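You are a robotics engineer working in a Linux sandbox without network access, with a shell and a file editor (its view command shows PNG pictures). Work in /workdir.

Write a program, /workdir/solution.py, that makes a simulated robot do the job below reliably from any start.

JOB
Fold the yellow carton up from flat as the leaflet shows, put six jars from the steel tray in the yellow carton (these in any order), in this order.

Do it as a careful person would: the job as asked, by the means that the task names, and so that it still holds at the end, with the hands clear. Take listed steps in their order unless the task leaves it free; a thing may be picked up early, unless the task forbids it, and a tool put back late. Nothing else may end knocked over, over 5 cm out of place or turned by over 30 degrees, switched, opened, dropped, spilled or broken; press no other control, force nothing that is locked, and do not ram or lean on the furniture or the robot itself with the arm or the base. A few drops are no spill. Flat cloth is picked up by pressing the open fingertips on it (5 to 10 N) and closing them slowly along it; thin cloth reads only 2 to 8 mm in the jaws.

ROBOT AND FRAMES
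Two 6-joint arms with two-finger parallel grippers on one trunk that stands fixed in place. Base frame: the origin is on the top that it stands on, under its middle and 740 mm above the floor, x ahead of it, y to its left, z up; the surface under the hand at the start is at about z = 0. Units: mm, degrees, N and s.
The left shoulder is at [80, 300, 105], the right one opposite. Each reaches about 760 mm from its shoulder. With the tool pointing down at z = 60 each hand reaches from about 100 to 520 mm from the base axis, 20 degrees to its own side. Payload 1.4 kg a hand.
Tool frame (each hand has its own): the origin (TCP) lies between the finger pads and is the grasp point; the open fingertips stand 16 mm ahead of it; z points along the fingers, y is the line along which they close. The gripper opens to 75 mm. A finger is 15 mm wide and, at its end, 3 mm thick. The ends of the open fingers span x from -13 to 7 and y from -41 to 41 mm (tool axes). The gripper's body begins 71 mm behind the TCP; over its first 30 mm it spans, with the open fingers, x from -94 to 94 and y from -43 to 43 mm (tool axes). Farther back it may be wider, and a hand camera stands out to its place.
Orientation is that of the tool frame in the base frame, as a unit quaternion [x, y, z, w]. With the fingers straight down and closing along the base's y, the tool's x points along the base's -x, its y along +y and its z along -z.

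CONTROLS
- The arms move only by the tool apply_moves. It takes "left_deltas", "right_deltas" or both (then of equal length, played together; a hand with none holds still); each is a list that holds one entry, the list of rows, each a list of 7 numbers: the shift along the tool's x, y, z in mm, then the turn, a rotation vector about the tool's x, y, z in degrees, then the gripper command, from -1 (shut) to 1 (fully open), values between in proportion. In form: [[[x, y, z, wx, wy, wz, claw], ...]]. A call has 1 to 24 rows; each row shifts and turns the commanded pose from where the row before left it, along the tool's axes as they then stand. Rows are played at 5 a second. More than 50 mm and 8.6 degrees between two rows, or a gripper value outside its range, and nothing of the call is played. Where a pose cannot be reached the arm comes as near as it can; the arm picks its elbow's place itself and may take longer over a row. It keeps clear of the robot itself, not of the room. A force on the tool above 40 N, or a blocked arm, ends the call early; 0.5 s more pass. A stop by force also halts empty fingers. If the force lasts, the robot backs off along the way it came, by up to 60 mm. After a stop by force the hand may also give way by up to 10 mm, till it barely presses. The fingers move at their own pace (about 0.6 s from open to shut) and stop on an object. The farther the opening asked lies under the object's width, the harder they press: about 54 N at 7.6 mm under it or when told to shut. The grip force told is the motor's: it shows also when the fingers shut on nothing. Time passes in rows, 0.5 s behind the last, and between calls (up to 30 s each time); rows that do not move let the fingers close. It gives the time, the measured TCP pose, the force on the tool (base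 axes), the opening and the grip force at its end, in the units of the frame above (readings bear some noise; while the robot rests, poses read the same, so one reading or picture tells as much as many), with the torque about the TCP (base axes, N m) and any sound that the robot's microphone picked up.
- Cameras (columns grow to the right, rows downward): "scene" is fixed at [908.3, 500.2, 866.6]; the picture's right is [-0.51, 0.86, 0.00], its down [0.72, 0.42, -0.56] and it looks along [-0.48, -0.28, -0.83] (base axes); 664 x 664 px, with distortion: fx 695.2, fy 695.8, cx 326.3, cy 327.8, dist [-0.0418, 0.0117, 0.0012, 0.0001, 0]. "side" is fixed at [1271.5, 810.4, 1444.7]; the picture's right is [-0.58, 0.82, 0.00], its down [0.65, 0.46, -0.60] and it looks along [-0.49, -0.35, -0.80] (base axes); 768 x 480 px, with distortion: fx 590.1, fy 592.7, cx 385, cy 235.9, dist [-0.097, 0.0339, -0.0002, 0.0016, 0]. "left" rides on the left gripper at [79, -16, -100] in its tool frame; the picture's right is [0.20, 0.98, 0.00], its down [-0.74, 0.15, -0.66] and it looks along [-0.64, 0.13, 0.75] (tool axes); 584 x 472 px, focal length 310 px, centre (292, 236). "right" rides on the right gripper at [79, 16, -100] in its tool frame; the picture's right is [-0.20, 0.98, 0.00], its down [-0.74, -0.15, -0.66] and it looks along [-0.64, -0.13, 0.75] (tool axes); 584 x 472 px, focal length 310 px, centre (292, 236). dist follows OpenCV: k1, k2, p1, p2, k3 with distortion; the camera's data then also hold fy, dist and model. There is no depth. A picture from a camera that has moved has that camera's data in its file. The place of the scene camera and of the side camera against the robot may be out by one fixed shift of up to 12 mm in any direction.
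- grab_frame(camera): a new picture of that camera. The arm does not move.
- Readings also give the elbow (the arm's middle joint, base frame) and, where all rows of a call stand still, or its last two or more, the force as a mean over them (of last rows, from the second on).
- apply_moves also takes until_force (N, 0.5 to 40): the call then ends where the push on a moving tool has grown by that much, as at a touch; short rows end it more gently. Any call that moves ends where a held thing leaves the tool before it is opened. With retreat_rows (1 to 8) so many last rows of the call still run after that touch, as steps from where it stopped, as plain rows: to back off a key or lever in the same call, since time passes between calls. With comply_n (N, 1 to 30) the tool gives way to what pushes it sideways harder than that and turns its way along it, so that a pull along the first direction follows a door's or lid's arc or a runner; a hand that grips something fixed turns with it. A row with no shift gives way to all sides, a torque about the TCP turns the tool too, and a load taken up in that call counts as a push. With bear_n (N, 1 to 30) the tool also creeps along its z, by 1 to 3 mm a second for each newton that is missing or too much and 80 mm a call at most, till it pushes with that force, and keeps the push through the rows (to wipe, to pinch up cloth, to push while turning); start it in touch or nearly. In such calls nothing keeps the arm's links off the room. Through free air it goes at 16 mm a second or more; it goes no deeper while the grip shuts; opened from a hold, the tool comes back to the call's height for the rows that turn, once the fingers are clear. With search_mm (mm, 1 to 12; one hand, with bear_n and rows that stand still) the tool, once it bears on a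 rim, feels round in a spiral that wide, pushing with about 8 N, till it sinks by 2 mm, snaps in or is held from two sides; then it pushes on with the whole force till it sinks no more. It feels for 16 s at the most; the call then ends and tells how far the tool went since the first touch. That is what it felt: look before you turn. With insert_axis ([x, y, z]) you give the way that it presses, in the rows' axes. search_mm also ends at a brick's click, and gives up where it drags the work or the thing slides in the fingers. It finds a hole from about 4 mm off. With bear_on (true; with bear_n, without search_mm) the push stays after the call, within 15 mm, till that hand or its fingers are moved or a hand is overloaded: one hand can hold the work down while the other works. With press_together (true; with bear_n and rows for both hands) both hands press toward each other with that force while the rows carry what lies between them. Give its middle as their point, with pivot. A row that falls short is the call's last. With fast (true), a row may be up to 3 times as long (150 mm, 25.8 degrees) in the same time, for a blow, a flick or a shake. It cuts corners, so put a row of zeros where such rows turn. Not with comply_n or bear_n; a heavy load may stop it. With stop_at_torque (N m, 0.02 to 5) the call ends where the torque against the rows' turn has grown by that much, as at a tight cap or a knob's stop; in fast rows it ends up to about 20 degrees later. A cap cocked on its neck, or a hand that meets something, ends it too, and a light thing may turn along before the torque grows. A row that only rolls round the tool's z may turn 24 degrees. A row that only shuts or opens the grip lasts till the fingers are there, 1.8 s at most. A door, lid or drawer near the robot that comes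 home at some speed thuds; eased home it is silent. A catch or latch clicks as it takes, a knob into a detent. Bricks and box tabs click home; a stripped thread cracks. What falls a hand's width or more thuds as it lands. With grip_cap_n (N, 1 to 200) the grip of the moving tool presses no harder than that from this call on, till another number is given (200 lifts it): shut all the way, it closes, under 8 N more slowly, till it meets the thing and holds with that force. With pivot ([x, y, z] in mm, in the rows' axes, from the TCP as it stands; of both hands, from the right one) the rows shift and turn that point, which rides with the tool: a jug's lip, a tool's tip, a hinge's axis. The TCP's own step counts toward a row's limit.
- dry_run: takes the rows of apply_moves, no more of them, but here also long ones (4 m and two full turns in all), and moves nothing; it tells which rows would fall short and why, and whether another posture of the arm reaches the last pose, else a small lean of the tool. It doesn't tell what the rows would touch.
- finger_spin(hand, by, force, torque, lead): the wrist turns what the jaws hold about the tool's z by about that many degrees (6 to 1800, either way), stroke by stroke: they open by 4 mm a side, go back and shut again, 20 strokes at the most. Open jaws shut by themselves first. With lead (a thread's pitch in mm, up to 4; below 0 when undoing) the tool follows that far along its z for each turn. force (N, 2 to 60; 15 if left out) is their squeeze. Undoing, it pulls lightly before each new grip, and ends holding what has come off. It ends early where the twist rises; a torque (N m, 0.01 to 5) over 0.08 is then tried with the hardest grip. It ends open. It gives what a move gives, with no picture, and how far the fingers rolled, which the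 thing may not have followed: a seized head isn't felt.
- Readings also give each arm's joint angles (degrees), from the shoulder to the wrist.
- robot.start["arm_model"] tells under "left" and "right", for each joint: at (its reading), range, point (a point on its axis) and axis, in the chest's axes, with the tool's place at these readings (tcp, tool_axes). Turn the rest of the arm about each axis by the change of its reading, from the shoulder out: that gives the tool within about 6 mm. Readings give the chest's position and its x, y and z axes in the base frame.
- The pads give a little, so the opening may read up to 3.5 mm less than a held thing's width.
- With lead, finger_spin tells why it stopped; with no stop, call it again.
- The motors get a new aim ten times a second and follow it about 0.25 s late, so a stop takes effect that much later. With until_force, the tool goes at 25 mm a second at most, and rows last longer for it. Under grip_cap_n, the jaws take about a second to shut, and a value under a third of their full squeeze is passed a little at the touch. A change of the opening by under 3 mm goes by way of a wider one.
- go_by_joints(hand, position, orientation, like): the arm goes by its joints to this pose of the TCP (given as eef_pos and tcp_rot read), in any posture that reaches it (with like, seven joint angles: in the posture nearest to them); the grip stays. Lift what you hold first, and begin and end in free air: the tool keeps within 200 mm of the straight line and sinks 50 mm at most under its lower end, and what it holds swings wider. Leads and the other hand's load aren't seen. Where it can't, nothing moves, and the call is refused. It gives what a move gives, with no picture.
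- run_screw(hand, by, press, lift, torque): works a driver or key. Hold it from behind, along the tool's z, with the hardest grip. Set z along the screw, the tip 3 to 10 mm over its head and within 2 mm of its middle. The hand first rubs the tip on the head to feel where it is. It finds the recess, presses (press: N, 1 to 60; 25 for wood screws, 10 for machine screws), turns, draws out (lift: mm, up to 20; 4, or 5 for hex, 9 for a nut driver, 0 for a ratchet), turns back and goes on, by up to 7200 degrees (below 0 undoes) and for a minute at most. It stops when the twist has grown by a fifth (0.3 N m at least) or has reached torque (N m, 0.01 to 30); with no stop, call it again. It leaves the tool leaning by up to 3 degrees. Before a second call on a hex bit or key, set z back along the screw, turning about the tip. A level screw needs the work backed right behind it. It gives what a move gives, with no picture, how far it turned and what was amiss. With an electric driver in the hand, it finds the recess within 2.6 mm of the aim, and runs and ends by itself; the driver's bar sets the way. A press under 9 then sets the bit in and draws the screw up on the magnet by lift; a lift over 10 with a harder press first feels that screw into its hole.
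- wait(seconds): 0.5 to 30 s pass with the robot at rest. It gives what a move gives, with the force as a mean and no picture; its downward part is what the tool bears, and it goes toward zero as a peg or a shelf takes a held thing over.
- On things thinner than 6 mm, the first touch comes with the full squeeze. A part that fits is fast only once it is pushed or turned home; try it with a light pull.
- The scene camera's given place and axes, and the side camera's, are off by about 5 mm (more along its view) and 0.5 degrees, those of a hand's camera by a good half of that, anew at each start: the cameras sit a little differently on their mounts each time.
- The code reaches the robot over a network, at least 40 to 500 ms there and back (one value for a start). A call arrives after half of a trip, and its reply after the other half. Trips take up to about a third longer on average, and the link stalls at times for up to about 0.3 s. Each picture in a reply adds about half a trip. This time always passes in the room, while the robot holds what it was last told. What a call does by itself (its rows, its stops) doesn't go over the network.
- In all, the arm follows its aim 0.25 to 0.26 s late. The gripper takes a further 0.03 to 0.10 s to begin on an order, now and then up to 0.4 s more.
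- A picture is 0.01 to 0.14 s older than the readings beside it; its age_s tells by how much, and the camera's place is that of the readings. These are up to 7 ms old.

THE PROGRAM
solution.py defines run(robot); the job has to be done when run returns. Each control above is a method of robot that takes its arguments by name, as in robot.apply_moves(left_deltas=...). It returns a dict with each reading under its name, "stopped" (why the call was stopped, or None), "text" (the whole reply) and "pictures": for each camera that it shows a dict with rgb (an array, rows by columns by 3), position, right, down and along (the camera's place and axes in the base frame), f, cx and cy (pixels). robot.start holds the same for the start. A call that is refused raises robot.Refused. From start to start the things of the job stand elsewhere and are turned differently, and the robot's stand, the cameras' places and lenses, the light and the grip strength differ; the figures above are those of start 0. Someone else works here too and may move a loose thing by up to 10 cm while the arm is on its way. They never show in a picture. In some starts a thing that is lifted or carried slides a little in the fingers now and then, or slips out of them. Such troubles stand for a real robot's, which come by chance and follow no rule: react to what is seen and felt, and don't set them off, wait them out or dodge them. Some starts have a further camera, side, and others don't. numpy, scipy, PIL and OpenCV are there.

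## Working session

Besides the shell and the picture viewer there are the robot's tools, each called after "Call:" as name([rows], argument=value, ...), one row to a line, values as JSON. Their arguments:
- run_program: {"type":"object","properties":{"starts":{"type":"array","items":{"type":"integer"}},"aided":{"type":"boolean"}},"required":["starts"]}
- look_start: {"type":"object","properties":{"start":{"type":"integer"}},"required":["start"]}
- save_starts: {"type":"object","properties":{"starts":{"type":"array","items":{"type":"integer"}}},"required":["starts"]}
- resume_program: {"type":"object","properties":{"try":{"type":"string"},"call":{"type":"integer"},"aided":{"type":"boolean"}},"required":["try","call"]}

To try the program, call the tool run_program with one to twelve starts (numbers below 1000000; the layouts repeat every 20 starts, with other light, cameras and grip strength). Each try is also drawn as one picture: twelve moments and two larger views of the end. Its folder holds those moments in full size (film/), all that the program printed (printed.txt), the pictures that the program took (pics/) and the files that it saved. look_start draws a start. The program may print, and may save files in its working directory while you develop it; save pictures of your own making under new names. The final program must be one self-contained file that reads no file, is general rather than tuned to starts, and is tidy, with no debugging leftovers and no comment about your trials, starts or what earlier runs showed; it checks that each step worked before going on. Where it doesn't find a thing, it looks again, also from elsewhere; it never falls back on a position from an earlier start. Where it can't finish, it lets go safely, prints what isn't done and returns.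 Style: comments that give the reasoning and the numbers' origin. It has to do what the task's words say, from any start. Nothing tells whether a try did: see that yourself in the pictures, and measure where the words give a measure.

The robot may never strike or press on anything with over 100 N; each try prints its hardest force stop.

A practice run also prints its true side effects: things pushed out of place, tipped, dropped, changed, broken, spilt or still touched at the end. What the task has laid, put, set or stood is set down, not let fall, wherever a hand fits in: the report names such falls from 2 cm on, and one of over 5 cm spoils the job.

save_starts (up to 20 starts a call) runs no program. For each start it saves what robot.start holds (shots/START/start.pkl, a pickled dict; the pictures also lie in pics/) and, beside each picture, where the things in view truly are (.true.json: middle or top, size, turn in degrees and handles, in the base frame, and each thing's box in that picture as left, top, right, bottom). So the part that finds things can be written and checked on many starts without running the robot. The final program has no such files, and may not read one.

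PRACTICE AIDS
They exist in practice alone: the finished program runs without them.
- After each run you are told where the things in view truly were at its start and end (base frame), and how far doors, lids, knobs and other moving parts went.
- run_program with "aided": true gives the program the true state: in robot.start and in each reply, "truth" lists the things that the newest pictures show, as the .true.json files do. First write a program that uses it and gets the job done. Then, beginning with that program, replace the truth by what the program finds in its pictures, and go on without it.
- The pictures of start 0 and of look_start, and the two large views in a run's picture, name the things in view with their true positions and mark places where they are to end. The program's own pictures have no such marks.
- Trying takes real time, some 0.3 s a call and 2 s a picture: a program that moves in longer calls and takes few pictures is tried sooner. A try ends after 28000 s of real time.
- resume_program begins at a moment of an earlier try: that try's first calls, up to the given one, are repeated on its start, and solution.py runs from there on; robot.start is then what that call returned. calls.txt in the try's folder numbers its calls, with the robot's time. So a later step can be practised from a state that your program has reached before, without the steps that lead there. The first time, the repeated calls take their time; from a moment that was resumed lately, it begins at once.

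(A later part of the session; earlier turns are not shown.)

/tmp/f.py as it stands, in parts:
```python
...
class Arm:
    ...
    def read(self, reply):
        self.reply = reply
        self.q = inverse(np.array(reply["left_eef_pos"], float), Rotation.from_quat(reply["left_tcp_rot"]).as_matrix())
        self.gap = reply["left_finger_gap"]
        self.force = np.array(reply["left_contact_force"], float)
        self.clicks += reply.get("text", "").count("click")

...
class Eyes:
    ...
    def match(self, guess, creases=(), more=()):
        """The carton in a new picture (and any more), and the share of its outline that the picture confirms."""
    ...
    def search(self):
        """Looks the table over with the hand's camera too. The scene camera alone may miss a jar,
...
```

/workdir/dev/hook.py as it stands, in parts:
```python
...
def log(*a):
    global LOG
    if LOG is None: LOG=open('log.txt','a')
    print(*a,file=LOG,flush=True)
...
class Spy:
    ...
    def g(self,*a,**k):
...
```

```bash
cd /workdir && awk '/lock_end i-/{f=1} f' runs/037_start121/log.txt | grep -vE "approach|let_go| go | carry \[" | sed -E 's/w\+[0-9]+ w-[0-9]+ //; s/e\+\+[0-9]+ e\+-[0-9]+ //; s/ cpu[0-9]+//; s/ [0-9.]+s / /; s/ stops so far.*//' | cut -c1-150 | head -48
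```

```text
>> lock_end i- @148
>> carry  @148
  150 see [350,215,-270]  sh1.00 j6 moved[0,0,0] err[2,0,0] 
  155 see [352,211,-450]  sh1.00 j6 moved[2,1,0] err[2,0,0] 
  style 11 cost [60.]
156 o45 t1 i1 L68 g42/0 A(r61 n13) B(r46 n-26) Ax-95 z80 e[0,-1] in0
  157 see [352,211,-450]  sh1.00 j6 moved[0,0,0] err[2,0,0] 
158 o56 t5 i6 L68 g2/51 A(r27 n-1) B(r27 n-3) Ax-42 z77 e[1,-1] in1
159 o90 t50 i12 L152 g2/52 A(r28 n-1) B(r28 n-3) Ax31 z72 e[-15,29] in5
160 o90 t90 i11 L107 g46/0 A(r26 n-0) B(r72 n-4) Ax33 z50 e[-5,4] in9
161 o88 t93 i8 L114 g0/35 A(r33 n1) B(r33 n1) Ax38 z51 e[-3,3] in9
162 o87 t96 i11 L92 g60/1 A(r-14 n-14) B(r45 n-0) Ax-13 z45 e[5,2] in5
163 o88 t98 i20 L91 g43/4 A(r-2 n-17) B(r37 n1) Ax-4 z40 e[12,30] in4 l passed its limit at 40 N (the readings are from after the 
164 o90 t98 i14 L91 g60/0 A(r-17 n-20) B(r40 n0) Ax-17 z41 e[0,2] in8
166 peer [353,286,161] e[1,1,-4] f[0,-1,-1] g75.0 | [353,170,-89] e-+85 e--85 o-51 t-56 i-6
  169 see [348,171,-449] e-+84 e--85 o+89 t+78 i+98 o-51 t-54 i-11 sh1.00 j6 moved[-4,-35,1] err[1,0,0] 
>> lock_end i- @169
  style 12 cost [120.]
170 o51 t56 i6 L115 g33/0 A(r54 n16) B(r54 n-17) Ax-24 z106 e[-1,-1] in0
  171 see [349,171,-450]  sh0.98 j6 moved[0,1,0] err[2,1,-1] 
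172 o51 t58 i7 L115 g2/51 A(r26 n2) B(r26 n-0) Ax-21 z74 e[-0,-1] in0
173 o53 t90 i8 L150 g2/51 A(r28 n0) B(r28 n-2) Ax-2 z62 e[-14,19] in40
174 o56 t98 i11 L107 g46/1 A(r24 n0) B(r63 n-23) Ax-0 z55 e[-7,10] in41
175 o49 t100 i14 L113 g0/40 A(r47 n2) B(r47 n2) Ax15 z60 e[0,12] in37
176 o50 t101 i14 L93 g60/0 A(r-17 n20) B(r39 n1) Ax-50 z61 e[-1,16] in37
177 o50 t99 i15 L81 g15/3 A(r20 n-2) B(r35 n-3) Ax-8 z50 e[22,41] in37
178 o50 t100 i15 L81 g0/40 A(r34 n-3) B(r34 n-3) Ax5 z52 e[27,41] in36
179 o68 t95 i11 L81 g60/0 A(r-20 n-2) B(r41 n1) Ax-32 z49 e[0,2] in44
181 peer [342,244,163] e[1,1,-2] f[0,1,-2] g74.9 | [349,121,-86] e-+86 e--86 o-51 t-59 i-6
  184 see [345,122,-446] e-+86 e--86 o+91 t+79 i+98 o-50 t-45 i-24 sh1.00 j6 moved[3,-41,3] err[2,0,0] i-:18 t-:-14
>> lock_end i- @184
>> carry  @184
  186 see [345,121,-446]  sh0.99 j6 moved[0,0,0] err[2,0,0] i-:18
  190 see [342,230,-458]  sh1.00 j6 moved[2,0,0] err[2,0,0] i-:18
  style 10 cost [36.]
191 o51 t59 i6 L119 g33/0 A(r58 n16) B(r57 n-17) Ax-20 z109 e[-0,1] in0
  192 see [342,230,-458]  sh0.97 j6 moved[0,0,0] err[2,0,0] i-:18 t-:-15
193 o51 t60 i6 L119 g2/51 A(r26 n2) B(r26 n0) Ax-21 z74 e[-2,-0] in-2
194 o37 t100 i11 L148 g2/51 A(r28 n1) B(r28 n-1) Ax-14 z54 e[-11,13] in59
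195 o43 t104 i12 L106 g47/1 A(r23 n1) B(r60 n-28) Ax-12 z50 e[-8,5] in60
196 o16 t86 i10 L113 g2/51 A(r29 n1) B(r29 n-1) Ax-40 z50 e[2,2] in100
197 o29 t61 i6 L113 g60/0 A(r25 n24) B(r7 n-34) Ax-68 z61 e[-1,-0] in101
199 peer [347,298,161] e[3,1,-4] f[1,-1,-1] g74.9 | [324,131,-98] e-+84 e--82 o-29 t-61 i-6
  202 see [315,97,-458] e-+86 e--84 o+90 t+79 i+98 o-23 t-23 i--5 sh0.71 j6 moved[-18,-120,0] err[-3,-34,0] i-:-12 t-:-38 o-:-6
  204 see [315,97,-458] e-+86 e--84 o+90 t+79 i+98 o-23 t-23 i--6 sh0.71 j6 moved[-18,-120,0] err[-3,-34,0] i-:-13 t-:-37 o-:-6
  206 see [315,98,-458] e-+86 e--83 o+89 t+80 i+100 o-21 t-23 sh0.71 j6 moved[-18,-120,0] err[-3,-34,0] i-:-7 t-:-38 o-:-8
>> lock_end i- @206
>> lift_end o- @206
```

```bash
cd /workdir && cat > dev/t31.py <<'P'
import glob,re,sys
tot=0
for d in sorted(sum([glob.glob(f'/workdir/runs/{r}*') for r in sys.argv[1:]],[])):
    T=open(d+'/log.txt').read().split('>> lock_end'); k=0
    for i,b in enumerate(T[1:]):
        L=[l for l in b.split('\n') if re.match(r'\d+ o-?\d+ t',l)]
        if not L: continue
        tot+=1; ok='click' in b.split('FOLDED')[0]; t0=int(re.search(r' t(-?\d+)',L[0])[1])
        w=re.findall(r'see .* w\+(\d+) w-(\d+)',T[i]); 
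        if not ok or t0>15:
            f=lambda l:''.join(re.match(r'\d+ (o\S+) (t\S+) (i\S+)',l).groups())+'/'+l.split(' in')[1].split()[0]+('#' if 'limit' in l else '')
            print(d.split('/')[-1].replace('_start','/'),L[0].split()[0],'OK' if ok else 'no',*map(f,L[:1]+L[2:8]))
print(tot)
P
python3 dev/t31.py 029 03 | cut -c1-150; grep -E "^(147|149|152|154) " runs/037_start121/log.txt | cut -c1-200; grep " 148 see" runs/037_start121/log.txt
```

```text
029/8 176 no o32t34i-1/0 o30t108i9/63 o32t78i4/101 o33t55i2/100 o9t63i2/85 o10t78i2/79 o16t54i1/86
029/8 193 no o20t54i1/0 o36t106i8/54 o18t98i7/93 o26t58i1/76 o16t71i1/67 o15t77i1/70 o19t59i1/63
029/8 210 no o20t58i1/0 o37t106i7/55 o18t99i7/94 o24t60i2/80 o16t68i2/72 o15t78i1/72 o19t60i1/72
029/8 231 no o20t60i1/0 o37t105i7/55 o20t96i6/96 o26t61i2/75 o16t71i1/70 o14t78i0/73 o19t61i0/71
030/2 124 no o47t1i1/0 o59t4i4/-1 o93t46i13/12 o65t46i4/71 o52t22i2/71 o22t55i6/66 o21t71i-1/68
030/2 136 OK o37t34i1/0 o90t59i4/2 o91t86i10/5 o90t98i10/6 o90t70i109/6 o90t70i109/6 o90t67i112/5
030/4 137 no o50t1i1/0 o94t46i12/5 o7t89i11/96 o23t44i1/90 o8t64i4/73 o8t78i3/67 o12t44i1/76
030/4 150 no o21t44i1/0 o65t85i5/13 o63t98i11/15 o61t98i11/15 o61t90i23/15 o60t89i24/15 o66t90i19/23
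030/4 167 no o32t56i11/0 o33t97i19/57 o19t82i17/95 o27t56i11/80 o8t62i12/71 o9t75i6/71 o16t56i7/75
030/4 184 no o21t56i7/0 o33t97i19/55 o18t84i18/98 o27t56i11/78 o9t64i12/71 o8t76i7/74 o14t56i7/78
030/4 201 no o21t56i7/0 o35t96i18/48 o18t84i18/97 o27t56i11/75 o11t63i12/69 o10t74i7/71 o19t56i7/73
030/8 123 no o50t1i1/0 o93t45i13/14 o76t36i4/59 o52t24i2/73 o32t50i3/68 o50t42i0/68 o51t24i0/69
030/8 134 no o53t24i0/0 o53t24i0/0
030/8 146 no o52t24i0/0 o52t24i0/0
030/8 152 no o52t24i0/0 o52t24i0/0
030/8 158 no o52t24i0/0 o52t24i0/0
031/14 156 no o45t1i1/0 o90t51i11/7 o90t90i9/10 o90t91i7/11 o88t96i9/17 o89t75i96/13 o90t70i108/13
032/47 124 no o50t1i1/0 o92t47i13/14 o92t70i11/17 o90t86i8/23 o88t95i9/28 o89t75i92/19 o89t76i94/20
034/51 124 no o50t1i1/0 o93t47i12/7 o92t73i12/10 o91t83i9/16 o89t94i9/20 o89t76i94/16 o89t74i97/16
034/51 139 no o90t70i105/0 o90t70i105/0
034/87 123 no o50t0i1/0 o93t48i12/11 o92t72i11/13 o89t92i8/21 o90t98i12/18 o89t76i94/17 o90t68i112/18
034/87 151 no o90t74i106/0 o90t74i106/0
037/121 156 no o45t1i1/0 o90t50i12/5 o90t90i11/9 o88t93i8/9 o87t96i11/5 o88t98i20/4# o90t98i14/8
037/121 170 no o51t56i6/0 o53t90i8/40 o56t98i11/41 o49t100i14/37 o50t101i14/37 o50t99i15/37 o50t100i15/36
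037/121 191 no o51t59i6/0 o37t100i11/59 o43t104i12/60 o16t86i10/100 o29t61i6/101
037/121 230 no o29t61i6/0 o28t108i12/67 o30t107i11/73 o19t84i10/106 o27t62i6/106
037/121 263 no o28t62i6/0 o30t107i11/66 o38t63i7/97 o32t74i8/105 o32t63i6/105
037/124 155 no o46t1i0/0 o90t48i14/5 o90t90i12/7 o90t91i9/6 o87t96i14/9 o89t76i91/8 o89t76i94/8
175
147 332s let_go [349,349,72] e[0,3,-5] f[5,-1,-2] g59.7 | [354,214,90] w+85 w-85 e++90 e+-90 o+90 t+80 i+99
149 342s approach [449,216,82] e[2,1,1] f[9,-1,2] g43.8 | [354,214,90] w-85 e+-90 e--83 o+90 t+80 i+99 o-45
152 350s carry [257,197,46] e[1,-1,-2] f[4,-3,1] g2.1 | [356,212,-82] z5 T1 w+85 w-85 e+-90 e--83 o+90 t+80 i+99 o-45
154 352s let_go [252,211,88] e[0,1,-4] f[-1,1,-3] g30.2 | [356,211,-90] w-85 e+-90 e--83 o+90 t+80 i+99 o-45
  148 see [350,215,-270] w+85 w-85 e++87 e+-86 e-+84 e--84 o+89 t+80 i+100 o-46 sh1.00 j6 moved[-4,-7,0] 1.5s err[2,0,0] 
```

```bash
cd /workdir && cat > dev/t32.py <<'P'
import glob,re,sys,numpy as np
R=[]
for d in sorted(sum([glob.glob(f'/workdir/runs/{r}*') for r in sys.argv[1:]],[])):
    for b in open(d+'/log.txt').read().split('>> lock_end')[1:]:
        L=[l for l in b.split('\n') if re.match(r'\d+ o-?\d+ t',l)]
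        if len(L)<7 or int(re.search(r' t(-?\d+)',L[0])[1])>15: continue
        k=[i for i,l in enumerate(L) if re.search(r' g(5[6-9]|6\d)/',l)][0]
        v=lambda l:[int(x) for x in re.search(r'o(\d+) t(\d+) i(\d+) L(\d+) g(\d+)/\d+ A\(r(\S+) n(\S+)\) B\(r(\S+) n(\S+)\) Ax(\S+) z(\S+) e\[(\S+),(\S+)\]',l).groups()]
        R.append((d.split('/')[-1].replace('_start','/'),re.findall(r'style (\d+)',b)[-1],v(L[k]),v(L[k+1])))
A=np.array([r[2] for r in R]); B=np.array([r[3] for r in R]); np.set_printoptions(precision=0,suppress=True,linewidth=200)
print(len(R),'o t i L g Ar An Br Bn Ax z ex ez')
for M in A,B: print(np.percentile(M,[0,5,50,95,100],axis=0))
for i in np.argsort(-A[:,9])[:7]: print(*R[i])
P
python3 dev/t32.py 03[2-7]; ls runs/037_start121/film runs/037_start121/pics | head -20 | tr '\n' ' '; grep -E "^ *16[1-4] " runs/037_start121/calls.txt | cut -c1-250
```

```text
120 o t i L g Ar An Br Bn Ax z ex ez
[[ 86.  86.   8.  92.  59. -44. -19.  15.  -2. -37.  43.   1.   2.]
 [ 87.  93.   9.  92.  60. -39. -16.  19.  -1. -35.  46.   1.   3.]
 [ 89.  96.  10.  92.  60. -25. -13.  34.   0. -21.  49.   4.   5.]
 [ 91.  98.  12.  93.  60. -16.  -9.  44.   2. -13.  53.   6.   9.]
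 [ 91.  99.  14.  93.  61. -13.  -5.  46.   2. -12.  56.   7.  11.]]
[[ 88.  70.  20.  86.  12.  -2. -21.  34.  -3. -10.   8.  -1.  -2.]
 [ 89.  70.  90.  87.  14.  34. -18.  37.  -2.  -6.  10.   1.   1.]
 [ 89.  74.  98.  87.  15.  37. -15.  39.   0.  -3.  18.   4.   9.]
 [ 90.  79. 108.  88.  18.  46. -10.  47.   4.  -1.  20.   8.  11.]
 [ 90.  98. 109.  91.  43.  48.  -9.  49.   7.  -1.  40.  12.  30.]]
032/35 9 [90, 96, 9, 92, 60, -17, -12, 42, 1, -12, 47, 3, 4] [90, 70, 109, 87, 14, 38, -13, 38, 1, -5, 19, 3, 10]
036/113 11 [87, 96, 11, 93, 60, -14, -11, 44, 1, -12, 47, 3, 3] [89, 76, 94, 88, 15, 38, -16, 40, -1, -3, 16, 1, 7]
036/111 11 [87, 96, 11, 92, 60, -13, -11, 46, 0, -12, 47, 3, 4] [89, 71, 104, 87, 18, 47, -14, 49, 4, -3, 9, 3, 0]
035/108 11 [88, 96, 10, 93, 60, -14, -11, 45, 1, -12, 47, 1, 4] [89, 76, 91, 88, 18, 35, -16, 39, 1, -2, 19, 1, 10]
037/122 11 [87, 96, 10, 92, 60, -14, -10, 45, 2, -12, 48, 4, 4] [89, 71, 102, 87, 16, 38, -12, 39, 4, -2, 18, 7, 9]
033/25 11 [87, 97, 11, 92, 60, -15, -12, 44, 1, -13, 47, 2, 4] [89, 74, 97, 88, 15, 38, -17, 40, -2, -4, 17, 1, 7]
037/129 9 [90, 95, 10, 92, 60, -17, -12, 42, 1, -13, 47, 6, 4] [89, 74, 99, 88, 13, 35, -13, 37, 0, -2, 20, 4, 10]
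runs/037_start121/film: 00_0s.png 01_70s.png 02_154s.png 03_272s.png 04_352s.png 05_444s.png 06_497s.png 07_516s.png 08_561s.png 09_586s.png 10_610s.png 11_644s.png  runs/037_start121/pics: 000_left.json 000_left.png 000_right.json 000_right.png 000_scene.json 161 373.5 s apply_moves
162 376.1 s apply_moves
163 377.7 s apply_moves
164 379.5 s apply_moves
```

```bash
cd /workdir && ls && wc -l src/*
```

```text
F
J
L
S
dev
mk.sh
pics
runs
shots
solution.py
src
src_old1
src_old2
src_old3
src_old4
start0
v
   138 src/a_kin.py
   150 src/b_arm.py
   103 src/c_box.py
   178 src/d_plan.py
   504 src/e_see.py
   170 src/f_eyes.py
   559 src/g_fold.py
   353 src/h_jars.py
    12 src/i_main.py
  2167 total
```

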